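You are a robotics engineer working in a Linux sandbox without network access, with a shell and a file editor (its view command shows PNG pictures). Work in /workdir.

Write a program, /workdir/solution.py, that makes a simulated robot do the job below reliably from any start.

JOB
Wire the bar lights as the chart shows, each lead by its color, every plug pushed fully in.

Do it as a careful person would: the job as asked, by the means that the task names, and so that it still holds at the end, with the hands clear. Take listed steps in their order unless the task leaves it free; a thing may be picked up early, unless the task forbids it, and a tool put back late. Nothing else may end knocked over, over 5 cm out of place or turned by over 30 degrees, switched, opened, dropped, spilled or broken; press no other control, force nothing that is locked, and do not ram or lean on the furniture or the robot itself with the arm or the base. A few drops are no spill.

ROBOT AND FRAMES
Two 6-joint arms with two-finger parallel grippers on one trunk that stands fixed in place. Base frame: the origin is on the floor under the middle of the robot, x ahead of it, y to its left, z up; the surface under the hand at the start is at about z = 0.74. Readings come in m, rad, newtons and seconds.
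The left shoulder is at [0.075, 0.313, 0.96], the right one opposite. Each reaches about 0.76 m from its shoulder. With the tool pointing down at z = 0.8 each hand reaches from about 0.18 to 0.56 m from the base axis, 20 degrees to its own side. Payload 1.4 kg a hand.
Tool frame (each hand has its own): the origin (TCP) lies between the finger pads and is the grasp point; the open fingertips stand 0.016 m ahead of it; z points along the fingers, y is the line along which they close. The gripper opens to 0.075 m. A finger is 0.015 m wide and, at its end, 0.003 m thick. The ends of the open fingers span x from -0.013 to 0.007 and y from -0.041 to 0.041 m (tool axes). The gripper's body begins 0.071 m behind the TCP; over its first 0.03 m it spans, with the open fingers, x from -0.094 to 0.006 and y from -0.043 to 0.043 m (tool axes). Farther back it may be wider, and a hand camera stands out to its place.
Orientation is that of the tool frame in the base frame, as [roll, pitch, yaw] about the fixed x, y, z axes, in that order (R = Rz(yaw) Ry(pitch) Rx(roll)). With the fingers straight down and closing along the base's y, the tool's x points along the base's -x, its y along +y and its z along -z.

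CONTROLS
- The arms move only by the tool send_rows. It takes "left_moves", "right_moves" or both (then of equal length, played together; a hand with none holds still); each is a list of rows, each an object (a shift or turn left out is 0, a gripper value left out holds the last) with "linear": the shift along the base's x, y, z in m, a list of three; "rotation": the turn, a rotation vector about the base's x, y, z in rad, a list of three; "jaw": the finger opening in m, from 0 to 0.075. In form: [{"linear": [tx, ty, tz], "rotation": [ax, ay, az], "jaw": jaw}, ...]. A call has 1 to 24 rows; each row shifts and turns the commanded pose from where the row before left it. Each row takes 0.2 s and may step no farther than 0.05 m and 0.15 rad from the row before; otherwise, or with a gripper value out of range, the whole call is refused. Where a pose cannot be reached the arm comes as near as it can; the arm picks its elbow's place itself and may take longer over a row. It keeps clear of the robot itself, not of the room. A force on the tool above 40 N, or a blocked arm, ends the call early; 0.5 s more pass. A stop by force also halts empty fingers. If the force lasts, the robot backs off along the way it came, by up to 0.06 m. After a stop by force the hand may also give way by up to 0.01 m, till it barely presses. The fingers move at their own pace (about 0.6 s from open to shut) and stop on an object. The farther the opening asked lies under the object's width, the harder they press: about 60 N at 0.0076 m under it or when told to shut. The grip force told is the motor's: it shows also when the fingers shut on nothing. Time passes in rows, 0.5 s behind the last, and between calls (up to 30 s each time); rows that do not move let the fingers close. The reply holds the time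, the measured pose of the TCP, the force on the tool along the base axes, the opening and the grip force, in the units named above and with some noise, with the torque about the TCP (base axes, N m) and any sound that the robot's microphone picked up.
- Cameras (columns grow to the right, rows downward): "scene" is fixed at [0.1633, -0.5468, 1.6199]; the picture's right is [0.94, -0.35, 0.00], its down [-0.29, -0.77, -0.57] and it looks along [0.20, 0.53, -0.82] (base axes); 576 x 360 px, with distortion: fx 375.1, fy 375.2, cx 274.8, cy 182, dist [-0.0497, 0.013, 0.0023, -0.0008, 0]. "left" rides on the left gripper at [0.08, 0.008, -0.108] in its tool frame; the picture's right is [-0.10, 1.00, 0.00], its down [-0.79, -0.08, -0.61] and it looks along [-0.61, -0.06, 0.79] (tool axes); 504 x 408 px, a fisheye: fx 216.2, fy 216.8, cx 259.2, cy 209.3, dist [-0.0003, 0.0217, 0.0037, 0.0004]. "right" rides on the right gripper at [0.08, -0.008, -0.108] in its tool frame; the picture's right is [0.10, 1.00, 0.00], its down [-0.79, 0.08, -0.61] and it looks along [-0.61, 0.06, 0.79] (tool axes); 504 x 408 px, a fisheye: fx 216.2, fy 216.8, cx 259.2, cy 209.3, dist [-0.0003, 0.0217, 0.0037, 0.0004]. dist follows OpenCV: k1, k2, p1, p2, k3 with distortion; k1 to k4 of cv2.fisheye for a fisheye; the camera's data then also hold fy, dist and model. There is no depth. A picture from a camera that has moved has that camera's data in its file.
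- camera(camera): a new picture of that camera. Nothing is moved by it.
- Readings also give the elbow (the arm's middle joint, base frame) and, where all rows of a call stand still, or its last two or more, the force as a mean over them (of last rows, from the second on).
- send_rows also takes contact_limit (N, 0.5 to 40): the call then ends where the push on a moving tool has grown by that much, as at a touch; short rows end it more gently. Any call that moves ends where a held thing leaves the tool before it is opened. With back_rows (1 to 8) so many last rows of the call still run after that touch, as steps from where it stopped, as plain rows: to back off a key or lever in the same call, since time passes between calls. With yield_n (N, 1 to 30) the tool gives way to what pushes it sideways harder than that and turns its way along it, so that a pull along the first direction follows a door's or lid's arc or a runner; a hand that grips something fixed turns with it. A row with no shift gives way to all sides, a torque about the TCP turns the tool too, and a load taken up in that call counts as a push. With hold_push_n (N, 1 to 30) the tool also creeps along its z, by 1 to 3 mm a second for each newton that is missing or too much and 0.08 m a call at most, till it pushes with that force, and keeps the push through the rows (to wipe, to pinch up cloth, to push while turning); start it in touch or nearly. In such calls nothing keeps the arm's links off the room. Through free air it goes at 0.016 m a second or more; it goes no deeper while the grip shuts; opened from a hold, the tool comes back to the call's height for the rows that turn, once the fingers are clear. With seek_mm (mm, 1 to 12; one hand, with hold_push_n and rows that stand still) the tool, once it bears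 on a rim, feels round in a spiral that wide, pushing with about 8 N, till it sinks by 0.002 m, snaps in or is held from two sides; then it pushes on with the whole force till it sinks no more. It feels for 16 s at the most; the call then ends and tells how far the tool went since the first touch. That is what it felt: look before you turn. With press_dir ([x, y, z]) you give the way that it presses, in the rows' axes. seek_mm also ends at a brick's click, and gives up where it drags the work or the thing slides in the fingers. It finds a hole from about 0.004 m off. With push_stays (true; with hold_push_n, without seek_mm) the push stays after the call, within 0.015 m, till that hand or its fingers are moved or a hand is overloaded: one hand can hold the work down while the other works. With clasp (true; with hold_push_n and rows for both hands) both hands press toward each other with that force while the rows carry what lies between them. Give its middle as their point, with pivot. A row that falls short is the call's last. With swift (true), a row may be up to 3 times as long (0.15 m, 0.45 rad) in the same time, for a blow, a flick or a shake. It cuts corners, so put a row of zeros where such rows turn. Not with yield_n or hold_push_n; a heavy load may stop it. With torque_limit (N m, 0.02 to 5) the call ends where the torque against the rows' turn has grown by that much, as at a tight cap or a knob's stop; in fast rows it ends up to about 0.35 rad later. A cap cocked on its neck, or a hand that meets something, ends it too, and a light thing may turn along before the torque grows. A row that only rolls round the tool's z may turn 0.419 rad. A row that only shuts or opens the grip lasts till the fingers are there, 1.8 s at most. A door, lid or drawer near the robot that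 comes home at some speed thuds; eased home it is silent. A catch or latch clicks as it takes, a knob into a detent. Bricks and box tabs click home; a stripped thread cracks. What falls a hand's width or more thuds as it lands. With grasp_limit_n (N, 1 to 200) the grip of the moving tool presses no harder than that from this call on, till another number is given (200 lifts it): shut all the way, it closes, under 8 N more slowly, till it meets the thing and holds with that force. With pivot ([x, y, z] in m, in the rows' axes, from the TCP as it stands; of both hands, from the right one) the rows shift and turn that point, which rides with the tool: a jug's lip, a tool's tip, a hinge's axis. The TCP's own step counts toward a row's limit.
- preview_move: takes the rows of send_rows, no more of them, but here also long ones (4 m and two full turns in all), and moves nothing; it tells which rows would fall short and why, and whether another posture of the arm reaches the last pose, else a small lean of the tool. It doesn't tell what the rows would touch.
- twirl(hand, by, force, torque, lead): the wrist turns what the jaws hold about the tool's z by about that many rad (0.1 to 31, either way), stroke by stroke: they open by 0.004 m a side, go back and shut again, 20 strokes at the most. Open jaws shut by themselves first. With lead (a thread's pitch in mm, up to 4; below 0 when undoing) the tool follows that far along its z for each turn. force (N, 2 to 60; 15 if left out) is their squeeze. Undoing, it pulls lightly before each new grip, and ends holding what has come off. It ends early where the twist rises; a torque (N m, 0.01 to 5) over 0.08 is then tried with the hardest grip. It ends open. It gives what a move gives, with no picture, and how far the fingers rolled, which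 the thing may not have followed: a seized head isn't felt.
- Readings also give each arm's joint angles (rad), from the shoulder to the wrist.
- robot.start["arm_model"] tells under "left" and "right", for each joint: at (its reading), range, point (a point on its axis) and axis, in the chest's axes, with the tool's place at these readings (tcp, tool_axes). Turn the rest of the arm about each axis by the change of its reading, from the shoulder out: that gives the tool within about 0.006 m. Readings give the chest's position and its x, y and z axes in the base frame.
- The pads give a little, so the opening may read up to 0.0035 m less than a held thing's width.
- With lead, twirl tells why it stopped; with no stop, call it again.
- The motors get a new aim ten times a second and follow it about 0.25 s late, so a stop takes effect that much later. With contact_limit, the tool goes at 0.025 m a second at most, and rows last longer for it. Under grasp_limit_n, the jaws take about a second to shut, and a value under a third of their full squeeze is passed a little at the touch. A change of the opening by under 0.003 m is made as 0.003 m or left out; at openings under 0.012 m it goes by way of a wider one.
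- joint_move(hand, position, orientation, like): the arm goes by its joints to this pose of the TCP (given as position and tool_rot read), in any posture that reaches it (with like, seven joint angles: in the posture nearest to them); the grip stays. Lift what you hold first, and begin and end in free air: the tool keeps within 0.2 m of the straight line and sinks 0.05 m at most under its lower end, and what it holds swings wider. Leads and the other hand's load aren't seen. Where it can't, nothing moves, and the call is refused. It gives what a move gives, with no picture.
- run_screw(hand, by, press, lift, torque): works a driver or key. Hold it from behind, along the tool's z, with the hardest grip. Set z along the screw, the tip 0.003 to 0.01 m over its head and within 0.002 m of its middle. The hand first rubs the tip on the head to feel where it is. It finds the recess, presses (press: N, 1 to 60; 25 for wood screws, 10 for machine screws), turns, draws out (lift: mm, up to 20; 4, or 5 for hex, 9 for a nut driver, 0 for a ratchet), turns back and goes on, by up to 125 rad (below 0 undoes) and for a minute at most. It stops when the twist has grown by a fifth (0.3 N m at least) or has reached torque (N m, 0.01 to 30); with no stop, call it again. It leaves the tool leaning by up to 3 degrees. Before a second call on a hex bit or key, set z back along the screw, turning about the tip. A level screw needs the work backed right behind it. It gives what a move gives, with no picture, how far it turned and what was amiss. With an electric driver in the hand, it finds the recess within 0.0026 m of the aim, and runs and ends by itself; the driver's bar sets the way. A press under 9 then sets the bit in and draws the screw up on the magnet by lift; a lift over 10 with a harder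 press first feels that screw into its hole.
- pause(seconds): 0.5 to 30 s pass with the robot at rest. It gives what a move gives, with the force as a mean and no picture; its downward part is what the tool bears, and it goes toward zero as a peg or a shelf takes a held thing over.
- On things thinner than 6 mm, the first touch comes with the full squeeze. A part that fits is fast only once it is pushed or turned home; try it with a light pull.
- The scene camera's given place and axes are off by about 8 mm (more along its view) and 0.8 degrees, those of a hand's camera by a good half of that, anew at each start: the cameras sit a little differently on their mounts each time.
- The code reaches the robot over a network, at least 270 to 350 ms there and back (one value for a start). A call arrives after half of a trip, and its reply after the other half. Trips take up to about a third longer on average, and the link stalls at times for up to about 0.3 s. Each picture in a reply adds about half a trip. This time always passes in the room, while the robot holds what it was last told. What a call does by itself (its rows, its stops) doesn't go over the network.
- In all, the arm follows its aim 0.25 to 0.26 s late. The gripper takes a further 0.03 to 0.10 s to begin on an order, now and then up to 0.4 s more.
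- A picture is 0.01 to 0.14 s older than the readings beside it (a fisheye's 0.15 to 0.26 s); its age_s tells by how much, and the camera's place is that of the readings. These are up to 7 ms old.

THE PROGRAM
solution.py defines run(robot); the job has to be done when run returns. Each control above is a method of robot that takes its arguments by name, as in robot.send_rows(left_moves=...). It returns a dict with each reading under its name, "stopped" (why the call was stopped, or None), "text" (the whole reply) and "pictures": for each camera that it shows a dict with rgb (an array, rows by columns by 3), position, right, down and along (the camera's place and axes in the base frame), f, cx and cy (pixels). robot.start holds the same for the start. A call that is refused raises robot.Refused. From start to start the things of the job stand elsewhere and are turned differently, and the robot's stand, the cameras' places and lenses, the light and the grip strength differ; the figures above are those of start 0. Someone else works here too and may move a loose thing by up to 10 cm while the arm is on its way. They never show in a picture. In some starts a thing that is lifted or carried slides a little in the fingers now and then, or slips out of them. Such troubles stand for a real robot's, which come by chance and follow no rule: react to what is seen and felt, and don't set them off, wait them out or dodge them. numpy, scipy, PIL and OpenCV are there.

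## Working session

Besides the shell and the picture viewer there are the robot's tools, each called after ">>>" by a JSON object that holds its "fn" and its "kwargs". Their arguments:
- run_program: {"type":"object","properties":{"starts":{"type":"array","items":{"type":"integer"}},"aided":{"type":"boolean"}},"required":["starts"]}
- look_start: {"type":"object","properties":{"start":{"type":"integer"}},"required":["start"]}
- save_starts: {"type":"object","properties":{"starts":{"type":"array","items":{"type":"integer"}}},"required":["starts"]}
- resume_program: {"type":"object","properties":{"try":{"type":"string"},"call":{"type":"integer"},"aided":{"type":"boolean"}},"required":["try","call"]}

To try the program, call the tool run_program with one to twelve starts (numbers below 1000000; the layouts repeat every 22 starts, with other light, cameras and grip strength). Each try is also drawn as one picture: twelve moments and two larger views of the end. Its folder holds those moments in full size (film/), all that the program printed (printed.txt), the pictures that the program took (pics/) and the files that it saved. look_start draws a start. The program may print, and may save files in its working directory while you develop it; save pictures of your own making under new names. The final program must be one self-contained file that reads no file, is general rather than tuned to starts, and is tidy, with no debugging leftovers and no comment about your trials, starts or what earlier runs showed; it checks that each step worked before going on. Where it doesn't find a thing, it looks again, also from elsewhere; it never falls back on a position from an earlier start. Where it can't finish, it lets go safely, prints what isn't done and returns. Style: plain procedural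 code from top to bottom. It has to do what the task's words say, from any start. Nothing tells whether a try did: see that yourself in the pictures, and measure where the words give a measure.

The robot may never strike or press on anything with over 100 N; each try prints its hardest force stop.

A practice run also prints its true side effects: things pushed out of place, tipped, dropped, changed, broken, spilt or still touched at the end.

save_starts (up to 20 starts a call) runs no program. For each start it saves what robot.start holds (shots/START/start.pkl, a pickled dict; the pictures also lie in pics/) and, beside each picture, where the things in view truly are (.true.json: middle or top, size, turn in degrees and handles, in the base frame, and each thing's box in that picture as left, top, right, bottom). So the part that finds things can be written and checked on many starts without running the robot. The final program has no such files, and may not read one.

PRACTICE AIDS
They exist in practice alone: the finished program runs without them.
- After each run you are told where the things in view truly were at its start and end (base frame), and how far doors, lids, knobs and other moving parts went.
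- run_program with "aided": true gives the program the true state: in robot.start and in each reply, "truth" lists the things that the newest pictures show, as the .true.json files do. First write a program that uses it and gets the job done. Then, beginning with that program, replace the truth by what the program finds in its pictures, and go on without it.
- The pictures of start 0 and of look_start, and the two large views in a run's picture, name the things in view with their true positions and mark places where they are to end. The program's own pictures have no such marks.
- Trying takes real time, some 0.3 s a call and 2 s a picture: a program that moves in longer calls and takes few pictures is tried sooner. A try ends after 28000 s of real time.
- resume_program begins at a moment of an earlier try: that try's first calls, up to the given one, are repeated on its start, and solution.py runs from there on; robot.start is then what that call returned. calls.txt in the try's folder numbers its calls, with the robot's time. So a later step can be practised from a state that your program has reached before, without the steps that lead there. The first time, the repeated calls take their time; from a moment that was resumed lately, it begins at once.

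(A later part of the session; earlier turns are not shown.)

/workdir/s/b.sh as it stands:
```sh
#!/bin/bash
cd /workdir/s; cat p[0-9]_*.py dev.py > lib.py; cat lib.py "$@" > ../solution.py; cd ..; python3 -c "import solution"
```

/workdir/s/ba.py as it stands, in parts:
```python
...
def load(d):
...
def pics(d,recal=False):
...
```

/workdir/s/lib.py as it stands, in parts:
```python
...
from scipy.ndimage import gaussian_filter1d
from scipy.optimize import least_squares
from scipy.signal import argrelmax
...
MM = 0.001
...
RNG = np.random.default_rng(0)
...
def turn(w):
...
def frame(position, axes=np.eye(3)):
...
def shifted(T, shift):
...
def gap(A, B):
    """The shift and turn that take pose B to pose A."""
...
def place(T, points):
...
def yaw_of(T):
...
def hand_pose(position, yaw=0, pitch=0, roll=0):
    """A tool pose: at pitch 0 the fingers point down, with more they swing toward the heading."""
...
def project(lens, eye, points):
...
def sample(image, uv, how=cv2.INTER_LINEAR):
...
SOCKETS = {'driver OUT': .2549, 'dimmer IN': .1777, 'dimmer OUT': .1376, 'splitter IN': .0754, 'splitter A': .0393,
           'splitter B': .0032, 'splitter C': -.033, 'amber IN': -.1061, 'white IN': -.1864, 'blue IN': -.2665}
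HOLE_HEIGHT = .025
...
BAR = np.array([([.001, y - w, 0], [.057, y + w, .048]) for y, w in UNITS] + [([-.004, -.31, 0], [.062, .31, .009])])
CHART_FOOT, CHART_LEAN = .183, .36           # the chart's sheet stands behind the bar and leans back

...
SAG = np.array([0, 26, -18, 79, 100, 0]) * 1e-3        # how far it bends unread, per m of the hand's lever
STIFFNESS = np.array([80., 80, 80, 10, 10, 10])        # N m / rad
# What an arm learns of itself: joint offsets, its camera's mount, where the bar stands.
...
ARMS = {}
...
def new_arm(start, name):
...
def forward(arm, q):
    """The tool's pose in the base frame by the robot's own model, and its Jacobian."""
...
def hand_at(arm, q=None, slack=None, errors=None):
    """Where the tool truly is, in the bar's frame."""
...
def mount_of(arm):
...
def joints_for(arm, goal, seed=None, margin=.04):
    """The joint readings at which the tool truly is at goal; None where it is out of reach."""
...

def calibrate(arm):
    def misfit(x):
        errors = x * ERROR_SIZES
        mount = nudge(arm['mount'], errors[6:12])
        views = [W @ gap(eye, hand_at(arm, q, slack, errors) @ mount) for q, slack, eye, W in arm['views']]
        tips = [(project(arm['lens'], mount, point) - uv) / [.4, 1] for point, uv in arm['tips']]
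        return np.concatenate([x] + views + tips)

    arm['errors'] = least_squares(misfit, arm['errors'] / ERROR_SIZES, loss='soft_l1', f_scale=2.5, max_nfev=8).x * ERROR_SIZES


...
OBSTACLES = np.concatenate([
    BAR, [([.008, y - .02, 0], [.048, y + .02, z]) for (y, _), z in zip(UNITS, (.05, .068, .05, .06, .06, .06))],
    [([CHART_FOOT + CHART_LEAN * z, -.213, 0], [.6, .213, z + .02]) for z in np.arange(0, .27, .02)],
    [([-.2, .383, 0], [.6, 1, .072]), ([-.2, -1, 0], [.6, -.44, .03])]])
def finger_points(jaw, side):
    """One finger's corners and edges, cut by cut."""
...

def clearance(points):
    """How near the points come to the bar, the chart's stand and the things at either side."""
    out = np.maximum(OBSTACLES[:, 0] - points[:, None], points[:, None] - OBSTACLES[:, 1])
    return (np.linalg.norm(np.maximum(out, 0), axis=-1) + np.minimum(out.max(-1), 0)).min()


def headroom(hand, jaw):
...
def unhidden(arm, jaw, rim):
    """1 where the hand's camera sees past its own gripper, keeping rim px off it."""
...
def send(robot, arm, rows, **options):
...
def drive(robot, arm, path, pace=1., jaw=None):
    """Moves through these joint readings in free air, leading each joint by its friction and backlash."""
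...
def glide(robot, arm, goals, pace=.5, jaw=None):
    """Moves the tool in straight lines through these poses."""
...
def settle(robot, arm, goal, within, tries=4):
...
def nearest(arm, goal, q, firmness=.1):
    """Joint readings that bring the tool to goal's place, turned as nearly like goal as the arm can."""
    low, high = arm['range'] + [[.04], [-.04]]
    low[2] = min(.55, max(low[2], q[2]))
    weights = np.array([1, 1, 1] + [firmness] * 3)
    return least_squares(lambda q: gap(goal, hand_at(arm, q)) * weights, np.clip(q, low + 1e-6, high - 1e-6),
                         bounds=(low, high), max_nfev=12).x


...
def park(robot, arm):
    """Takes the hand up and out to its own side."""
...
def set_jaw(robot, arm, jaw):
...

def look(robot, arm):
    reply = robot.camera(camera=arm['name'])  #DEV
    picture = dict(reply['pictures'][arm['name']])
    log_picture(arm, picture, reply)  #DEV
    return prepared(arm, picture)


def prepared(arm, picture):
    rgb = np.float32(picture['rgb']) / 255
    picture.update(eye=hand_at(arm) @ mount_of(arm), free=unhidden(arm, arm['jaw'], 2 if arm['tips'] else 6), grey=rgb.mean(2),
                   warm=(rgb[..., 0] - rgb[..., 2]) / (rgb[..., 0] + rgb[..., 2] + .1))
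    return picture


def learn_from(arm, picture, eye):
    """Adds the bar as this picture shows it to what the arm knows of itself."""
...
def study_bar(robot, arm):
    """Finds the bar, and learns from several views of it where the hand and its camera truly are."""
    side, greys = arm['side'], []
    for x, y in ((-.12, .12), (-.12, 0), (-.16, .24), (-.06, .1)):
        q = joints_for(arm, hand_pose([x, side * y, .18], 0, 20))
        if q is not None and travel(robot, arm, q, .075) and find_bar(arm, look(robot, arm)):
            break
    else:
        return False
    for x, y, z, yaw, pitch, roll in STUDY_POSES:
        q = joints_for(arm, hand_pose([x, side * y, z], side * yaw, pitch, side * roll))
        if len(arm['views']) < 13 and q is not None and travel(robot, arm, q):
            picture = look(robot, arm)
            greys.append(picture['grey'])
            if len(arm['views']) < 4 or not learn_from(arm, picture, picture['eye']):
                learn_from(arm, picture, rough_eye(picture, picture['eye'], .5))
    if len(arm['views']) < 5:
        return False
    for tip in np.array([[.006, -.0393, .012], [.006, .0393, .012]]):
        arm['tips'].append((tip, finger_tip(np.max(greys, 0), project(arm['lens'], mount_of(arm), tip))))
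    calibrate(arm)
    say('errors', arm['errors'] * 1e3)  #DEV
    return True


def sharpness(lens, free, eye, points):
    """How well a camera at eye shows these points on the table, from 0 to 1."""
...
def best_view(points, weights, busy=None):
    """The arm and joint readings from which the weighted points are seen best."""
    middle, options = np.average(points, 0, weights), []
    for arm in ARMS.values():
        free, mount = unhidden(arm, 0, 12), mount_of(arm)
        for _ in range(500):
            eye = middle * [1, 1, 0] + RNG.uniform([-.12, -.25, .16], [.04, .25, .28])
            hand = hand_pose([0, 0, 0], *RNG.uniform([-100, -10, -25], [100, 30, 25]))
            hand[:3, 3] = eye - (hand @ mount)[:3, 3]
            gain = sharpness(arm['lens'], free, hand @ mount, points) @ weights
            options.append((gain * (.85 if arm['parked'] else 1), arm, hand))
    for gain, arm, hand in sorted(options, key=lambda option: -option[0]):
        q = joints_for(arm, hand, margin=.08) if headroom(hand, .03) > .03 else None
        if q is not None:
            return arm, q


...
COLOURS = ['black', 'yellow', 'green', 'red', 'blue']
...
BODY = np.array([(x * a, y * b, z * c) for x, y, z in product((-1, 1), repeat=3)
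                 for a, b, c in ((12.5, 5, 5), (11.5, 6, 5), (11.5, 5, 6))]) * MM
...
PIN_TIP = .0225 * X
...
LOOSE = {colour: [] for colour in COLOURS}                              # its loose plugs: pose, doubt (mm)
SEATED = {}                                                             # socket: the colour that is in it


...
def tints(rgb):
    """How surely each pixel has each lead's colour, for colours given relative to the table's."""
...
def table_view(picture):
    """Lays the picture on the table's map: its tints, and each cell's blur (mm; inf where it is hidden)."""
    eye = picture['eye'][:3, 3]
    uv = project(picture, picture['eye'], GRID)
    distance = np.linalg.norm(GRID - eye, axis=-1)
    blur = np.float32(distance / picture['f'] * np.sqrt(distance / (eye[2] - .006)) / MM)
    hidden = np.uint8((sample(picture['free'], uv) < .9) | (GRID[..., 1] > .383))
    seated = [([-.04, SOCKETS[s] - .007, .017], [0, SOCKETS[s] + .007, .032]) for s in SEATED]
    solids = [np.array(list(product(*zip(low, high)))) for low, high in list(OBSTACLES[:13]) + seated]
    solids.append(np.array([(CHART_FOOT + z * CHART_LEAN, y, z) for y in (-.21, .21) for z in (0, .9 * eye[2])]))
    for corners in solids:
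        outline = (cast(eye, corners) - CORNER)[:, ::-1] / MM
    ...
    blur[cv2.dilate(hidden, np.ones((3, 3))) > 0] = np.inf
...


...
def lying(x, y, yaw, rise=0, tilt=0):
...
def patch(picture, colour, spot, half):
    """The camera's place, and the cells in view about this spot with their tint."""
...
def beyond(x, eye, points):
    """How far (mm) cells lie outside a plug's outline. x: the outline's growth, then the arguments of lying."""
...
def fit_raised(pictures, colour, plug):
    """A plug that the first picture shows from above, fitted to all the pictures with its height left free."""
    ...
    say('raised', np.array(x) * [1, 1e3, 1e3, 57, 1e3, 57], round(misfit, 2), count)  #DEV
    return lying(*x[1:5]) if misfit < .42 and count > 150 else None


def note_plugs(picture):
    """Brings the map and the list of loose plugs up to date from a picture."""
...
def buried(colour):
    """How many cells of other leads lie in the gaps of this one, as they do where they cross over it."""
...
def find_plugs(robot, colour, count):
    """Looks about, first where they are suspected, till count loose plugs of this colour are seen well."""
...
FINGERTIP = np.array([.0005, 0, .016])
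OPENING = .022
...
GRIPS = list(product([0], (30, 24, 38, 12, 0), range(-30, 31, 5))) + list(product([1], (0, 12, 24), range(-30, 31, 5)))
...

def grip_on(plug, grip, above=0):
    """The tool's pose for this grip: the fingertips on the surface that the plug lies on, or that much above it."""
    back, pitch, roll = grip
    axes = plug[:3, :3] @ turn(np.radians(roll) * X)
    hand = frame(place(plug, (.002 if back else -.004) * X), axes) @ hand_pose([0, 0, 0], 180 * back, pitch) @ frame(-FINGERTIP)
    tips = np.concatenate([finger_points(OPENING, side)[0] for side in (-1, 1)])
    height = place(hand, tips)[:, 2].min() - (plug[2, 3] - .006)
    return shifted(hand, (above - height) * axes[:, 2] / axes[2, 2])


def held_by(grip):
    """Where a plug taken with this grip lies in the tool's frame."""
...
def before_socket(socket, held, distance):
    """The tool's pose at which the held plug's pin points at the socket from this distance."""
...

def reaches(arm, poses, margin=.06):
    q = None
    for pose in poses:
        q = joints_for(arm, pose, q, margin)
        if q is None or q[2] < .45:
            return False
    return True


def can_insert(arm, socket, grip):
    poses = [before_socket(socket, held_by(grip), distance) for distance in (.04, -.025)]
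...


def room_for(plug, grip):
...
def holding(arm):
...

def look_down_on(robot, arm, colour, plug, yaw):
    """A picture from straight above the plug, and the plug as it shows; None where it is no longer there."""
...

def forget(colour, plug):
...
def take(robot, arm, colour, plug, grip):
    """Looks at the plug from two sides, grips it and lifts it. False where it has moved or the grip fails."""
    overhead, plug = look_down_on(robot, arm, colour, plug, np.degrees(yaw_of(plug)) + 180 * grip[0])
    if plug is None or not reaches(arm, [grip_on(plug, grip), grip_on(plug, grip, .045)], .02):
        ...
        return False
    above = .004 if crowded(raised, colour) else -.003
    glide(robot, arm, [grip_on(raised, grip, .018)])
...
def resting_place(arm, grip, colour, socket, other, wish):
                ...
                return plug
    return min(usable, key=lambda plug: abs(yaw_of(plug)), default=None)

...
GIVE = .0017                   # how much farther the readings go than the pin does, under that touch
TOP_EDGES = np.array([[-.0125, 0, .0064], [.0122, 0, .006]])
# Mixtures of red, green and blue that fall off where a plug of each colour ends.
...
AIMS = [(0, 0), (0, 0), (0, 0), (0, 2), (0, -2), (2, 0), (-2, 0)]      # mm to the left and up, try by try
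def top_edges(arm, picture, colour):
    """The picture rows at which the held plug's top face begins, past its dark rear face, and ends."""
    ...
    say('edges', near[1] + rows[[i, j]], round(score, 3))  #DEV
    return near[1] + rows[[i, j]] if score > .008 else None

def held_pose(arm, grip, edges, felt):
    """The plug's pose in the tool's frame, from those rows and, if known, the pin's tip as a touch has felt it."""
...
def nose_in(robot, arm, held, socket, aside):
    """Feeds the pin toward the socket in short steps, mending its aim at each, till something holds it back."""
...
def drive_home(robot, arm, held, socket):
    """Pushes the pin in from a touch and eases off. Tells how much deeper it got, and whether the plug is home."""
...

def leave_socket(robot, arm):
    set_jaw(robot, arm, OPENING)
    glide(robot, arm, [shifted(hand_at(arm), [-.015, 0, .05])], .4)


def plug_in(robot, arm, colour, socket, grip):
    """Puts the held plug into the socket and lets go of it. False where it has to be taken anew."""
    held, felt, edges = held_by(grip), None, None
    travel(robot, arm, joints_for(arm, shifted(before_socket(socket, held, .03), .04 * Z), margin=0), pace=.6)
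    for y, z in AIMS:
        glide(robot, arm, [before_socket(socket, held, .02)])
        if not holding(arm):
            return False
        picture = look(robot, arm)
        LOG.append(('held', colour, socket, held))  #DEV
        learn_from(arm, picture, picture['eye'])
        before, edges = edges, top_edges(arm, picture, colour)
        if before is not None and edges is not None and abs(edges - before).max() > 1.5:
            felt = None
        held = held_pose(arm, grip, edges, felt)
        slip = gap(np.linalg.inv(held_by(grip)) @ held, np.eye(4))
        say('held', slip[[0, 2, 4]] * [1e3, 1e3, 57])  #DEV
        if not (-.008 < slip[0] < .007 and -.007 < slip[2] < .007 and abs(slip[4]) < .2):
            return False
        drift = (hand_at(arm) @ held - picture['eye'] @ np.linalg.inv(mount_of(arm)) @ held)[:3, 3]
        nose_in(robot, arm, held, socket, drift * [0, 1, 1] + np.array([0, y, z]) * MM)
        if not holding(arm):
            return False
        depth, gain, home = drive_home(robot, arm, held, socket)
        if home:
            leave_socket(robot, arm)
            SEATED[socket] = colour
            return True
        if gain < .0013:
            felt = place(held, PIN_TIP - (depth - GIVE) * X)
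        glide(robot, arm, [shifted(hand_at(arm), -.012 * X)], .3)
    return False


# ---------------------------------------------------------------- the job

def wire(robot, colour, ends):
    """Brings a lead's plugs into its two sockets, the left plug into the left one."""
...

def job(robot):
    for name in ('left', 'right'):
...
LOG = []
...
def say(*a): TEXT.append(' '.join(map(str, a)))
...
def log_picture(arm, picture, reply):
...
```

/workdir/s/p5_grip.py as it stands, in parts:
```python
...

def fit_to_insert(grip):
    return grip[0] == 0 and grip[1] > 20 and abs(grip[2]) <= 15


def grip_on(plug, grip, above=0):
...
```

View /workdir/v/a.png

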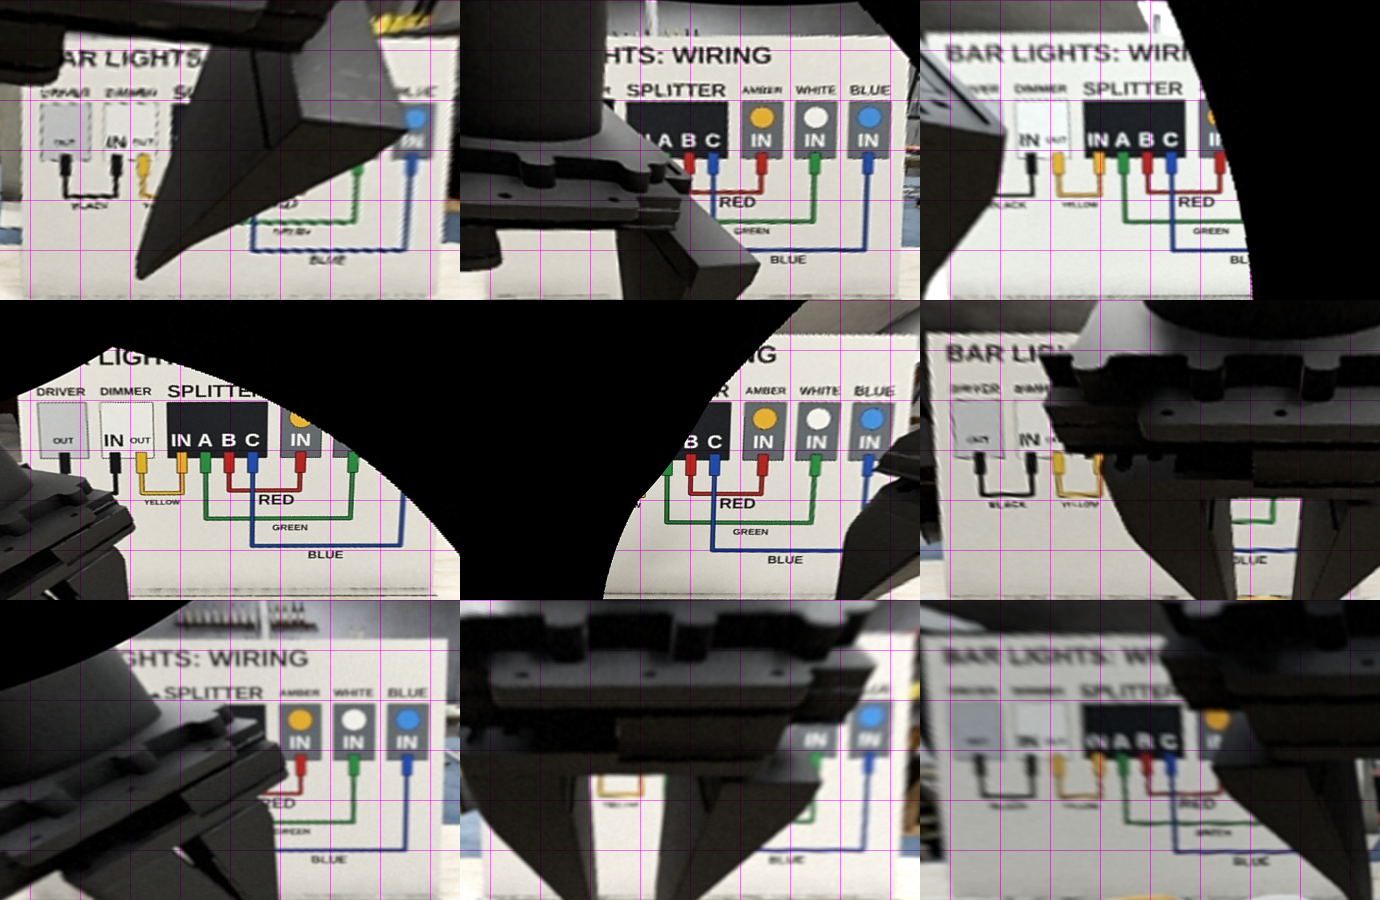

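```bash
cd /workdir/s; mkdir -p old; cp p*.py old/; python3 - <<'E'
import re
def sub(f,a,b,n=1):
    s=open(f).read(); assert s.count(a)>=1,(f,a); open(f,'w').write(s.replace(a,b) if n==0 else s.replace(a,b,n))
def cut(f,name,new):
    s=open(f).read(); m=re.search(r'^def %s\(.*?(?=^\S|\Z)'%name,s[s.index('def %s('%name):].replace('def','\0',1).replace('\0','def',1),re.S|re.M)
    i=s.index('def %s('%name); j=re.search(r'\n\n\n|\Z',s[i:]).start()+i
    open(f,'w').write(s[:i]+new.strip('\n')+s[j:])
sub('p0_head.py','import least_squares','import least_squares, linear_sum_assignment')
sub('p1_bar.py','''CHART_FOOT, CHART_LEAN = .183, .36           # the chart's sheet stands behind the bar and leans back''',
'''CHART_FOOT, CHART_LEAN = .183, .67           # the chart's sheet stands behind the bar and leans back
CHART_SCALE, CHART_ROW = .66, .135           # it draws the sockets to this scale, and their plugs at this height
SEATED = {}                                  # socket: the colour of the plug that is in it''')
sub('p4_plugs.py','''SEATED = {}                                                             # socket: the colour that is in it
''','')
f='p2_arm.py'
sub(f,'''STIFFNESS =''','''ELBOW = .65                                            # with the elbow straighter, the readings cannot be trusted
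STIFFNESS =''')
cut(f,'clearance','''
def seated_plugs():
    return [([-.04, SOCKETS[socket] - .007, .017], [0, SOCKETS[socket] + .007, .032]) for socket in SEATED]


def clearance(points):
    """How near the points come to the bar and its plugs, the chart's stand and the things at either side."""
    boxes = np.array(list(OBSTACLES) + seated_plugs())
    out = np.maximum(boxes[:, 0] - points[:, None], points[:, None] - boxes[:, 1])
    return (np.linalg.norm(np.maximum(out, 0), axis=-1) + np.minimum(out.max(-1), 0)).min()
''')
sub(f,'''def calibrate(arm):''','''def reaches(arm, poses, margin=.06):
    q = None
    for pose in poses:
        q = joints_for(arm, pose, q, margin)
        if q is None or q[2] < ELBOW:
            return False
    return True


def calibrate(arm):''')
sub(f,'low[2] = min(.55, max(low[2], q[2]))','low[2] = min(ELBOW, max(low[2], q[2]))')
cut(f,'travel','''
def travel(robot, arm, q, jaw=None, pace=1.):
    """Goes to the joint readings q, in an arc high enough to clear everything."""
    if q is None:
        return False
    other = ARMS['right' if arm['name'] == 'left' else 'left']
    if not other['parked'] and q is not arm.get('rest'):
        park(robot, other)
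    shares = np.array([0, .03, .08, .18, .34, .5, .66, .82, .92, .97, 1])
    line = [arm['q'] + (q - arm['q']) * s for s in shares]
    wide = max(arm['jaw'], jaw or 0)
    ends = [(hand[:3, 3], headroom(hand, wide)) for hand in (hand_at(arm), hand_at(arm, q))]

    def clear(hand):
        return headroom(hand, wide) > min([.035] + [room - .002 + .3 * np.linalg.norm(hand[:3, 3] - spot) for spot, room in ends])

    for height in (0, .03, .06, .1, .15):
        lifts = height * np.sqrt(np.minimum(1, 5 * np.minimum(shares, 1 - shares)))
        path = [nearest(arm, shifted(hand_at(arm, p), lift * Z), p) if lift else p for p, lift in zip(line, lifts)]
        if all(clear(hand_at(arm, p)) for p in path[1:-1]):
            break
    return drive(robot, arm, path[1:], pace, jaw)
''')
f='p3_look.py'
cut(f,'look','''
def look(robot, arm):
    """A picture from the hand's camera, taken with the arm at rest."""
    for _ in range(4):
        reply = robot.camera(camera=arm['name'])
        picture = dict(reply['pictures'][arm['name']])
        log_picture(arm, picture, reply)  #DEV
        if np.linalg.norm(picture['position'] - (forward(arm, arm['q'])[0] @ arm['mount'])[:3, 3]) < .0025:
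            break
        say('DRIFT', arm['q'])  #DEV
        send(robot, arm, [{}] * 6)
    return prepared(arm, picture)
''')
sub(f,'''        q = joints_for(arm, hand_pose([x, side * y, .18], 0, 20))
        if q is not None and travel(robot, arm, q, .075) and find_bar''','''        if travel(robot, arm, joints_for(arm, hand_pose([x, side * y, .18], 0, 20)), .075) and find_bar''')
sub(f,'''        q = joints_for(arm, hand_pose([x, side * y, z], side * yaw, pitch, side * roll))
        if len(arm['views']) < 13 and q is not None and travel(robot, arm, q):''','''        hand = hand_pose([x, side * y, z], side * yaw, pitch, side * roll)
        if len(arm['views']) < 13 and reaches(arm, [hand], .04) and travel(robot, arm, joints_for(arm, hand)):''')
sub(f,'''        q = joints_for(arm, hand, margin=.08) if headroom(hand, .03) > .03 else None
        if q is not None:
            return arm, q''','''        if headroom(hand, .03) > .03 and reaches(arm, [hand]):
            return arm, joints_for(arm, hand)
    return options[0][1], None''')
f='p4_plugs.py'
sub(f,'''    seated = [([-.04, SOCKETS[s] - .007, .017], [0, SOCKETS[s] + .007, .032]) for s in SEATED]
''','')
sub(f,'list(OBSTACLES[:13]) + seated]','list(OBSTACLES[:13]) + seated_plugs()]')
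sub(f,"return lying(*x[1:5]) if misfit","return lying(*x[1:5], x[5] * (abs(x[5]) > .23)) if misfit")
f='p5_grip.py'
cut(f,'grip_on','''
def grip_on(plug, grip, above=0):
    """The tool's pose for this grip: the fingertips level with the plug's underside, or that much above it."""
    back, pitch, roll = grip
    axes = turn(np.radians(roll) * X)
    hand = frame((.002 if back else -.004) * X, axes) @ hand_pose([0, 0, 0], 180 * back, pitch) @ frame(-FINGERTIP)
    tips = np.concatenate([finger_points(OPENING, side)[0] for side in (-1, 1)])
    return plug @ shifted(hand, (above - .006 - place(hand, tips)[:, 2].min()) * axes[:, 2] / axes[2, 2])
''')
s=open(f).read(); i=s.index('def reaches('); j=s.index('def can_insert('); open(f,'w').write(s[:i]+s[j:])
cut(f,'look_down_on','''
def overhead_view(arm, plug, yaw):
    """Joint readings from which the hand's camera looks down on the plug, with the hand turned about by yaw."""
    options, free, mount = [], unhidden(arm, OPENING, 8), mount_of(arm)
    for _ in range(900):
        aside, height = RNG.normal(0, .04, 2), RNG.uniform(.15, .24)
        angles = RNG.uniform([-115, -5, -15], [115, 35, 15])
        hand = hand_pose([0, 0, 0], *angles)
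        hand[:3, 3] = plug[:3, 3] + [*aside, height] - (hand @ mount)[:3, 3]
        if sharpness(arm['lens'], free, hand @ mount, place(plug, 2.4 * BODY * [1, 1, 0])).min() > .5:
            options.append((np.linalg.norm(aside) * 10 + height * 5 + abs((angles[0] - yaw + 180) % 360 - 180) / 150, hand))
    for _, hand in sorted(options, key=lambda option: option[0]):
        if headroom(hand, OPENING) > .025 and reaches(arm, [hand]):
            return joints_for(arm, hand)


def look_again(robot, arm, colour, plug):
    """A picture from where the hand is, and the plug as it shows there; None where it is no longer there."""
    picture = look(robot, arm)
    LOOSE[colour] = [(pose, max(doubt, 3) if pose is plug else doubt) for pose, doubt in LOOSE[colour]]
    note_plugs(picture)
    near = [pose for pose, _ in LOOSE[colour] if np.linalg.norm(gap(pose, plug) * [1, 1, 1, 0, 0, .05]) < .03]
    return picture, near[0] if near else None


def can_take(arm, plug, grip):
    return plug is not None and room_for(plug, grip) > -.002 and reaches(arm, [grip_on(plug, grip, up) for up in (0, .045)], .02)
''')
s=open(f).read(); i=s.index("    overhead, plug = look_down_on("); j=s.index("    above = .004 if crowded")
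open(f,'w').write(s[:i]+'''    pictures = []
    if travel(robot, arm, overhead_view(arm, plug, np.degrees(yaw_of(plug)) + 180 * grip[0]), OPENING):
        picture, plug = look_again(robot, arm, colour, plug)
        pictures.append(picture)
    if not can_take(arm, plug, grip) or not travel(robot, arm, joints_for(arm, grip_on(plug, grip, .045), margin=0), OPENING):
        return False
    if pictures:
        pictures.append(look(robot, arm))
        table_view(pictures[1])
        raised = fit_raised(pictures, colour, plug)
    else:
        raised = look_again(robot, arm, colour, plug)[1]
    if raised is not None and not can_take(arm, raised, grip):
        raised = lying(*raised[:2, 3], yaw_of(raised), raised[2, 3] - .006)
        if not can_take(arm, raised, grip):
            return False
    forget(colour, plug)
    if raised is None:
        return False
'''+s[j:])
sub(f,'''    return min(usable, key=lambda plug: abs(yaw_of(plug)), default=None)''','''    return min(usable, key=lambda plug: abs(yaw_of(plug)), default=lying(-.1, arm['side'] * .15, np.pi * grip[0]))''')
f='p6_insert.py'
sub(f,'return near[1] + rows[[i, j]] if score > .008 else None','return near[1] + rows[[i, j]] if score > .025 else None')
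s=open(f).read(); i=s.index('def leave_socket(')
open(f,'w').write(s[:i]+'''def leave_socket(robot, arm):
    set_jaw(robot, arm, OPENING)
    glide(robot, arm, [shifted(hand_at(arm), [-.015, 0, .05])], .4)


def draw_out(robot, arm, held, socket, anchor):
    """Lifts the cord clear of the table and away from the bar, so that its loop comes to lie off the sockets."""
    plug = frame([-.2, SOCKETS[anchor] + .1 * np.sign(SOCKETS[socket] - SOCKETS[anchor]), .21])
    seed = joints_for(arm, before_socket(socket, held, .04), margin=0)
    travel(robot, arm, nearest(arm, plug @ np.linalg.inv(held), seed, .03), pace=.6)


def show_plug(robot, arm, held, colour, socket):
    """Looks at the held plug against the chart's white paper. Gives the rows of its top face."""
    plug = frame([-.055, np.clip(SOCKETS[socket], -.17, .17), .125])
    travel(robot, arm, joints_for(arm, plug @ np.linalg.inv(held), margin=0), pace=.6)
    return top_edges(arm, look(robot, arm), colour) if holding(arm) else None


def plug_in(robot, arm, colour, socket, grip):
    """Puts the held plug into the socket and lets go of it. False where it has to be taken anew."""
    held, felt, edges = held_by(grip), None, None
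    for anchor in [s for s in SEATED if SEATED[s] == colour and abs(SOCKETS[s] - SOCKETS[socket]) < .15]:
        draw_out(robot, arm, held, socket, anchor)
    for attempt, (y, z) in enumerate(AIMS):
        before, edges = edges, show_plug(robot, arm, held_by(grip), colour, socket)
        if before is None or edges is None or abs(edges - before).max() > 1.5:
            felt = None
        held = held_pose(arm, grip, edges, felt)
        slip = gap(np.linalg.inv(held_by(grip)) @ held, np.eye(4))
        say('held', slip[[0, 2, 4]] * [1e3, 1e3, 57])  #DEV
        if not holding(arm) or (edges is None and attempt) or (abs(slip[[0, 2, 4]]) > [.008, .007, .2]).any():
            return False
        glide(robot, arm, [shifted(before_socket(socket, held, .025), .04 * Z), before_socket(socket, held, .02)])
        picture = look(robot, arm)
        LOG.append(('held', colour, socket, held))  #DEV
        learn_from(arm, picture, picture['eye'])
        drift = (hand_at(arm) @ held - picture['eye'] @ np.linalg.inv(mount_of(arm)) @ held)[:3, 3]
        nose_in(robot, arm, held, socket, drift * [0, 1, 1] + np.array([0, y, z]) * MM)
        depth, gain, home = drive_home(robot, arm, held, socket)
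        if home:
            leave_socket(robot, arm)
            SEATED[socket] = colour
            return True
        felt = place(held, PIN_TIP - (depth - GIVE) * X) if gain < .0013 else felt
        glide(robot, arm, [shifted(hand_at(arm), shift) for shift in ([-.02, 0, 0], [-.03, 0, .04])], .3)
    return False


# ---------------------------------------------------------------- checking

def stands_out(picture, colour, socket):
    """How far the plug stands out of the socket; inf where it is not there."""
    eye, points, tint = patch(picture, colour, np.array([-.02, SOCKETS[socket]]), 26)
    options = []
    for out, aside in product(np.arange(-3, 11, .5) * MM, np.arange(-3, 4) * MM):
        edge = beyond([0, SEAT - out, SOCKETS[socket] + aside, 0, HOLE_HEIGHT - .006], eye, points)
        inside = .5 - .5 * np.tanh(edge)
        options.append((inside @ (.5 - tint), out, tint[edge < -1].sum() / max(100, (edge < -1).sum())))
    _, out, filled = min(options)
    say('out', socket, round(out * 1e3, 1), round(filled, 2))  #DEV
    return out if filled > .7 else np.inf


def survey(robot, sockets):
    """Looks down on these plugs, and tells how far each stands out. Only those that are home stay in SEATED."""
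    y = np.mean([SOCKETS[socket] for socket in sockets])
    arm = ARMS['left' if y > -.05 else 'right']
    travel(robot, arm, joints_for(arm, hand_pose([.04, y, .12], 0, 30)), OPENING)
    picture = look(robot, arm)
    learn_from(arm, picture, picture['eye'])
    colours = {socket: SEATED.pop(socket) for socket in sockets}
    table_view(picture)
    outs = {socket: stands_out(picture, colour, socket) for socket, colour in colours.items()}
    SEATED.update({socket: colours[socket] for socket in sockets if outs[socket] < .0025})
    return arm, outs


def press_again(robot, arm, colour, socket, out):
    """Grips a plug that hangs part way in its socket and pushes it home."""
    plug, grip = frame([SEAT - out, SOCKETS[socket], HOLE_HEIGHT]), GRIPS[0]
    if travel(robot, arm, joints_for(arm, grip_on(plug, grip, .04)), OPENING):
        settle(robot, arm, grip_on(plug, grip, .018), .0015)
        settle(robot, arm, grip_on(plug, grip), .0015, 2)
        set_jaw(robot, arm, 0)
        drive_home(robot, arm, held_by(grip), socket)
        leave_socket(robot, arm)
    SEATED[socket] = colour


def check_plugs(robot, chart):
    """Looks at every plug that was put in, and presses those again that are not fully home."""
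    names = list(SOCKETS)
    for group in (names[:3], names[3:7], names[7:]):
        for last in (False, False, True):
            sockets = [socket for socket in group if socket in SEATED]
            arm, outs = survey(robot, sockets) if sockets else (None, {})
            loose = [socket for socket in sockets if socket not in SEATED and outs[socket] < .01]
            if last or not loose:
                break
            for socket in loose:
                press_again(robot, arm, chart[socket], socket, outs[socket])


''')
sub(f,'TOP_EDGES =',"SEAT = -.0135                  # where the middle of a plug lies when it is home\nTOP_EDGES =")
f='p9_main.py'
sub(f,'def wire(','''def read_chart(robot):
    """The colour that belongs in each socket, by the plugs that the chart draws; None where it cannot be made out."""
    for name, y, z in (('right', -.02, .23), ('left', .02, .23), ('left', .08, .2), ('right', -.08, .2)):
        arm, options = ARMS[name], []
        travel(robot, arm, joints_for(arm, hand_pose([.02, y, z], 0, 60)), 0)
        picture = look(robot, arm)
        for aside, up in product(np.arange(-8, 9, 2) * MM, np.arange(-6, 7, 3) * MM):
            spots = [[(CHART_FOOT + CHART_LEAN * row, CHART_SCALE * middle + aside + across, row)
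                      for row in CHART_ROW + up + np.array([-.005, 0, .005]) for across in (-.002, 0, .002, .012)]
                     for middle in SOCKETS.values()]
            rgb = sample(np.float32(picture['rgb']), project(picture, picture['eye'], np.array(spots)))
            paper = np.median(rgb[:, 3::4], (0, 1)) + 1
            likes = np.repeat(tints(np.delete(rgb, np.s_[3::4], 1) / paper).mean(2), 2, 0).T
            choice = linear_sum_assignment(-likes)[1]
            options.append((likes[range(10), choice].min(), [COLOURS[k // 2] for k in choice]))
        surety, colours = max(options)
        say('chart', round(surety, 2), colours)  #DEV
        if surety > .5:
            return dict(zip(SOCKETS, colours))


def wire(''')
s=open(f).read(); i=s.index('def job(')
open(f,'w').write(s[:i]+'''def wire_all(robot, chart):
    """Wires the leads that lie before the bar first, and of crossing leads the upper one."""
    ends = {colour: [socket for socket in chart if chart[socket] == colour] for colour in COLOURS}
    waiting = [colour for colour in COLOURS if any(socket not in SEATED for socket in ends[colour])]
    while waiting:
        front = [colour for colour in waiting
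                 if any(plug[0, 3] < 0 for plug in find_plugs(robot, colour, sum(s not in SEATED for s in ends[colour])))]
        say('buried', [(c, buried(c)) for c in waiting], front)  #DEV
        colour = min(front or waiting, key=lambda colour: buried(colour) > 8)
        waiting.remove(colour)
        if not wire(robot, colour, ends[colour]):
            say('FAILED', colour)


def job(robot):
    for name in ('left', 'right'):
        ARMS[name] = new_arm(robot.start, name)
    chart = all(study_bar(robot, arm) for arm in ARMS.values()) and read_chart(robot)
    for _ in range(3):
        if chart and len(SEATED) < len(SOCKETS):
            wire_all(robot, chart)
            check_plugs(robot, chart)
    for arm in ARMS.values():
        park(robot, arm)


''')
E
./b.sh; grep -n "look_down_on\|room=" lib.py
```

```text
(no output)
```

```bash
cd /workdir/s; cat > t28.py <<'E'
from ba import *
P,A,S=pics('../runs/027_start0')
lib.ARMS.update(A); lib.say=print
np.set_printoptions(precision=2,suppress=True)
base={n:a['errors'].copy() for n,a in A.items()}
for bar in ([.465,.08],[.465,-.12],[.515,.03],[.515,-.02]):
    for n,a in A.items(): a['errors'][12:14]=base[n][12:14]+np.array([.465,.08])-bar
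    print('bar',bar)
    for name, y, z in (('right', -.02, .23), ('left', .02, .23)): print(' chart',name,joints_for(A[name],hand_pose([.02,y,z],0,60)))
    for y in (.19,.021,-.186):
        a=A['left' if y>-.05 else 'right'];print(' survey',y,joints_for(a,hand_pose([.04,y,.12],0,30)))
    h=held_by(GRIPS[0])
    for n,a in A.items():
        bad=[s for s in SOCKETS if can_insert(a,s,GRIPS[0]) and not reaches(a,[frame([-.055,np.clip(SOCKETS[s],-.17,.17),.125])@np.linalg.inv(h)],0)]
        print(' ',n,'insert',[int(can_insert(a,s,GRIPS[0])) for s in SOCKETS],'no show',bad)
    for n,s,an in (('left','dimmer IN','driver OUT'),('left','splitter IN','dimmer OUT'),('right','amber IN','splitter B'),('left','driver OUT','dimmer IN')):
        a=A[n];plug = frame([-.2, SOCKETS[an] + .1 * np.sign(SOCKETS[s] - SOCKETS[an]), .21])
        q=nearest(a,plug@np.linalg.inv(h),joints_for(a,before_socket(s,h,.04),margin=0),.03)
        print('  draw',s,q,gap(hand_at(a,q)@h,plug))
    for n,x,y in (('left',.116,.228),('left',.107,.303),('left',-.125,-.302),('left',.154,.2),('right',.155,-.18)):
        t=time.time();a=A[n];pl=lying(x,y,np.sign(y)*1.57);q=overhead_view(a,pl,np.sign(y)*90)
        print('  over',n,x,y,None if q is None else (hand_at(a,q)@mount_of(a))[:3,3]-pl[:3,3],round(time.time()-t,1))
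for n,a in A.items(): a['errors']=base[n]
for n in (103,106,96,134):
    p=P[n];table_view(p);print(n,p['eye'][:3,3])
    for s,c in zip(SOCKETS,'black black yellow yellow green red blue red green blue'.split()):
        if abs(SOCKETS[s]-p['eye'][1,3])<.15: stands_out(p,c,s)
E
python3 t28.py
```

```text
bar [0.465, 0.08]
 chart right [0.88 0.57 1.41 0.3  2.31 0.6 ]
 chart left [0.58 0.23 1.94 0.07 2.1  0.27]
 survey 0.19 [0.1  0.52 1.71 0.46 1.66 0.03]
 survey 0.021 [0.47 0.69 1.42 0.63 1.84 0.36]
 survey -0.186 [0.46 0.59 1.57 0.47 1.8  0.46]
  left insert [0, 0, 0, 0, 0, 0, 0, 0, 0, 0] no show []
  right insert [0, 0, 0, 0, 0, 0, 0, 0, 0, 0] no show []
  draw dimmer IN [ 0.41 -0.51  2.35  0.89  1.81  0.31] [-0.  0. -0.  0.  0.  0.]
  draw splitter IN [ 0.85 -0.18  2.12  0.92  2.    0.73] [ 0. -0.  0. -0. -0. -0.]
  draw amber IN [1.11 0.1  1.81 0.96 2.04 1.1 ] [ 0.  0.  0.  0. -0.  0.]
  draw driver OUT [-0.29 -0.54  2.37  0.89  1.47 -0.3 ] [-0. -0. -0. -0.  0. -0.]
  over left 0.116 0.228 [-0.05  0.    0.2 ] 0.4
  over left 0.107 0.303 [-0.02 -0.01  0.24] 0.2
  over left -0.125 -0.302 [-0.07  0.01  0.21] 1.9
  over left 0.154 0.2 [-0.1   0.    0.15] 0.6
  over right 0.155 -0.18 [-0.03  0.04  0.2 ] 0.3
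bar [0.465, -0.12]
 chart right [ 0.49  0.08  2.11 -0.06  2.    0.32]
 chart left [0.91 0.79 1.04 0.56 2.36 0.52]
 survey 0.19 [0.52 0.75 1.31 0.69 1.86 0.41]
 survey 0.021 None
 survey -0.186 [-0.02  0.43  1.84  0.33  1.57  0.04]
  left insert [0, 0, 0, 0, 0, 0, 0, 0, 0, 0] no show []
  right insert [0, 0, 0, 0, 0, 0, 0, 0, 0, 0] no show []
  draw dimmer IN [1.03 0.09 1.85 0.99 2.05 0.91] [ 0. -0.  0. -0. -0. -0.]
  draw splitter IN [1.17 0.51 1.27 1.21 2.09 1.07] [ 0. -0.  0. -0. -0. -0.]
  draw amber IN [ 0.53 -0.56  2.34  0.88  1.83  0.52] [ 0.  0.  0.  0. -0.  0.]
  draw driver OUT [ 0.73 -0.31  2.22  0.9   1.95  0.61] [ 0. -0.  0. -0. -0. -0.]
  over left 0.116 0.228 [-0.03 -0.04  0.17] 0.2
  over left 0.107 0.303 [ 0.   -0.02  0.21] 0.1
  over left -0.125 -0.302 None 2.2
  over left 0.154 0.2 None 1.2
  over right 0.155 -0.18 [-0.05  0.03  0.16] 0.3
bar [0.515, 0.03]
 chart right [0.73 0.55 1.46 0.2  2.19 0.47]
 chart left [0.61 0.48 1.58 0.19 2.13 0.29]
 survey 0.19 [0.19 0.72 1.37 0.61 1.71 0.12]
 survey 0.021 [0.51 1.02 0.81 0.91 1.86 0.4 ]
 survey -0.186 [0.31 0.69 1.41 0.51 1.73 0.33]
  left insert [0, 0, 0, 0, 0, 0, 0, 0, 0, 0] no show []
  right insert [0, 0, 0, 0, 0, 0, 0, 0, 0, 0] no show []
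  draw dimmer IN [ 0.52 -0.22  2.16  0.82  1.86  0.41] [-0.  0.  0. -0. -0. -0.]
  draw splitter IN [0.84 0.08 1.86 0.91 1.99 0.72] [-0.  0.  0. -0. -0. -0.]
  draw amber IN [0.89 0.02 1.9  0.85 1.97 0.86] [ 0.  0.  0.  0. -0.  0.]
  draw driver OUT [-0.   -0.36  2.27  0.79  1.61 -0.05] [-0. -0. -0.  0.  0. -0.]
  over left 0.116 0.228 [-0.05 -0.02  0.23] 0.6
  over left 0.107 0.303 [-0.09 -0.05  0.2 ] 0.8
  over left -0.125 -0.302 None 2.0
  over left 0.154 0.2 None 1.3
  over right 0.155 -0.18 [-0.05  0.02  0.21] 0.5
bar [0.515, -0.02]
 chart right [0.64 0.43 1.65 0.09 2.12 0.41]
 chart left [0.7  0.6  1.38 0.3  2.2  0.35]
 survey 0.19 [0.29 0.77 1.28 0.66 1.76 0.21]
 survey 0.021 None
 survey -0.186 [0.21 0.64 1.5  0.46 1.68 0.23]
  left insert [0, 0, 0, 0, 0, 0, 0, 0, 0, 0] no show []
  right insert [0, 0, 0, 0, 0, 0, 0, 0, 0, 0] no show []
  draw dimmer IN [ 0.67 -0.1   2.06  0.84  1.93  0.56] [ 0. -0.  0. -0. -0. -0.]
  draw splitter IN [0.93 0.24 1.68 0.97 2.03 0.81] [-0.  0.  0. -0. -0. -0.]
  draw amber IN [ 0.77 -0.13  2.05  0.81  1.93  0.74] [ 0.  0.  0.  0. -0.  0.]
  draw driver OUT [ 0.23 -0.34  2.25  0.8   1.72  0.15] [-0.  0. -0.  0.  0.  0.]
  over left 0.116 0.228 [-0.05 -0.    0.19] 0.3
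  over left 0.107 0.303 [-0.01 -0.02  0.24] 0.3
  over left -0.125 -0.302 None 2.2
  over left 0.154 0.2 None 1.4
  over right 0.155 -0.18 [-0.09 -0.01  0.23] 0.5
103 [-0.    0.22  0.21]
out driver OUT -1.5 0.98
out dimmer IN -1.0 0.99
out dimmer OUT -2.0 0.37
out splitter IN -3.0 0.0
106 [0.02 0.03 0.22]
out dimmer OUT -3.0 0.87
out splitter IN -3.0 0.9
out splitter A -3.0 0.0
out splitter B -3.0 0.81
out splitter C 10.5 0.04
out amber IN -3.0 0.0
96 [-0.17 -0.1   0.14]
out splitter A -3.0 0.0
out splitter B 2.0 0.63
out splitter C -3.0 0.0
out amber IN 2.5 0.49
out white IN -3.0 0.0
134 [-0.17 -0.27  0.14]
out white IN 3.5 0.72
out blue IN 4.0 0.59
```

```bash
cd /workdir/s; cat > ed.py <<'E'
import re
def sub(f,a,b,n=1):
    s=open(f).read(); assert s.count(a)>=1,(f,a); open(f,'w').write(s.replace(a,b) if n==0 else s.replace(a,b,n))
def cut(f,name,new):
    s=open(f).read(); i=s.index('def %s('%name); j=re.search(r'\n\n\n|\Z',s[i:]).start()+i
    open(f,'w').write(s[:i]+new.strip('\n')+s[j:])
E
python3 - <<'E'
from ed import *
sub('p5_grip.py','\n\n\ndef fit_to_insert','\nPLAIN_GRIP = (0, 30, 0)\n\n\ndef fit_to_insert')
f='p6_insert.py'
sub(f,'GRIPS[0]','PLAIN_GRIP',0)
sub(f,'''    arm = ARMS['left' if y > -.05 else 'right']
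    travel(robot, arm, joints_for(arm, hand_pose([.04, y, .12], 0, 30)), OPENING)
''','''    arm = min(ARMS.values(), key=lambda arm: abs(hand_at(arm, arm['at'])[1, 3] - y))
    travel(robot, arm, nearest(arm, hand_pose([.04, y, .12], 0, 30), np.array([0, .7, 1.4, .5, 1.57, 0])), OPENING)
''')
sub(f,"abs(hand_at(arm, arm['at'])[1, 3] - y))","abs(arm['points'][0, 1] + arm['errors'][13] - y))")
sub(f,'''    plug, grip = frame([SEAT - out, SOCKETS[socket], HOLE_HEIGHT]), PLAIN_GRIP
    if travel(robot, arm, joints_for(arm, grip_on(plug, grip, .04)), OPENING):
        settle(robot, arm, grip_on(plug, grip, .018), .0015)
        settle(robot, arm, grip_on(plug, grip), .0015, 2)
        set_jaw(robot, arm, 0)
        drive_home(robot, arm, held_by(grip), socket)
''','''    plug = frame([SEAT - out, SOCKETS[socket], HOLE_HEIGHT])
    if travel(robot, arm, joints_for(arm, grip_on(plug, PLAIN_GRIP, .04)), OPENING):
        settle(robot, arm, grip_on(plug, PLAIN_GRIP, .018), .0015)
        settle(robot, arm, grip_on(plug, PLAIN_GRIP), .0015, 2)
        set_jaw(robot, arm, 0)
        drive_home(robot, arm, held_by(PLAIN_GRIP), socket)
''')
E
./b.sh; python3 - <<'E'
import sys; sys.path.insert(0,'/workdir/s')
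from ba import *
L,A,S=load('../runs/027_start0'); lib.ARMS.update(A)
base={n:a['errors'].copy() for n,a in A.items()}
for bar in ([.465,.08],[.465,-.12],[.515,.03],[.515,-.02]):
    for n,a in A.items(): a['errors'][12:14]=base[n][12:14]+np.array([.465,.08])-bar
    h=held_by(PLAIN_GRIP)
    for n,a in A.items():
        bad=[s for s in SOCKETS if can_insert(a,s,PLAIN_GRIP) and not reaches(a,[frame([-.055,np.clip(SOCKETS[s],-.17,.17),.125])@np.linalg.inv(h)],0)]
        print(bar,n,'insert',[int(can_insert(a,s,PLAIN_GRIP)) for s in SOCKETS],'no show',bad)
    for y in (.19,.021,-.186):
        arm = min(ARMS.values(), key=lambda arm: abs(arm['points'][0, 1] + arm['errors'][13] - y))
        q=nearest(arm, hand_pose([.04, y, .12], 0, 30), np.array([0, .7, 1.4, .5, 1.57, 0]));print(y,arm['name'],q,gap(hand_at(arm,q),hand_pose([.04, y, .12], 0, 30))*1e3)
E
```

```text
[0.465, 0.08] left insert [1, 1, 1, 1, 1, 1, 1, 1, 0, 0] no show []
[0.465, 0.08] right insert [0, 0, 0, 0, 1, 1, 1, 1, 1, 1] no show []
0.19 left [0.1 0.5 1.7 0.5 1.7 0. ] [-0.  0.  0.  0.  0.  0.]
0.021 left [0.5 0.7 1.4 0.6 1.8 0.4] [-0.  0. -0. -0. -0. -0.]
-0.186 right [0.5 0.6 1.6 0.5 1.8 0.5] [-0. -0.  0.  0. -0.  0.]
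[0.465, -0.12] left insert [1, 1, 1, 1, 1, 0, 0, 0, 0, 0] no show []
[0.465, -0.12] right insert [0, 1, 1, 1, 1, 1, 1, 1, 1, 1] no show []
0.19 left [0.5 0.8 1.3 0.7 1.9 0.4] [-0.  0. -0. -0. -0. -0.]
0.021 right [0.5 0.6 1.6 0.5 1.8 0.5] [-0. -0.  0.  0. -0.  0.]
-0.186 right [-0.   0.4  1.8  0.3  1.6  0. ] [-0.  0.  0.  0.  0.  0.]
[0.515, 0.03] left insert [1, 1, 1, 1, 1, 1, 1, 0, 0, 0] no show []
[0.515, 0.03] right insert [0, 0, 0, 0, 1, 1, 1, 1, 1, 1] no show []
0.19 left [0.2 0.7 1.4 0.6 1.7 0.1] [-0.  0. -0. -0. -0. -0.]
0.021 left [0.5 1.  0.8 0.9 1.9 0.4] [-0.  0. -0. -0. -0. -0.]
-0.186 right [0.3 0.7 1.4 0.5 1.7 0.3] [-0. -0. -0.  0. -0.  0.]
[0.515, -0.02] left insert [1, 1, 1, 1, 1, 1, 1, 0, 0, 0] no show []
[0.515, -0.02] right insert [0, 0, 0, 1, 1, 1, 1, 1, 1, 1] no show []
0.19 left [0.3 0.8 1.3 0.7 1.8 0.2] [-0.  0. -0. -0. -0. -0.]
0.021 right [0.6 1.1 0.7 0.9 1.9 0.6] [-0. -0. -0.  0. -0.  0.]
-0.186 right [0.2 0.6 1.5 0.5 1.7 0.2] [ 0.  0.  0. -0.  0. -0.]
```

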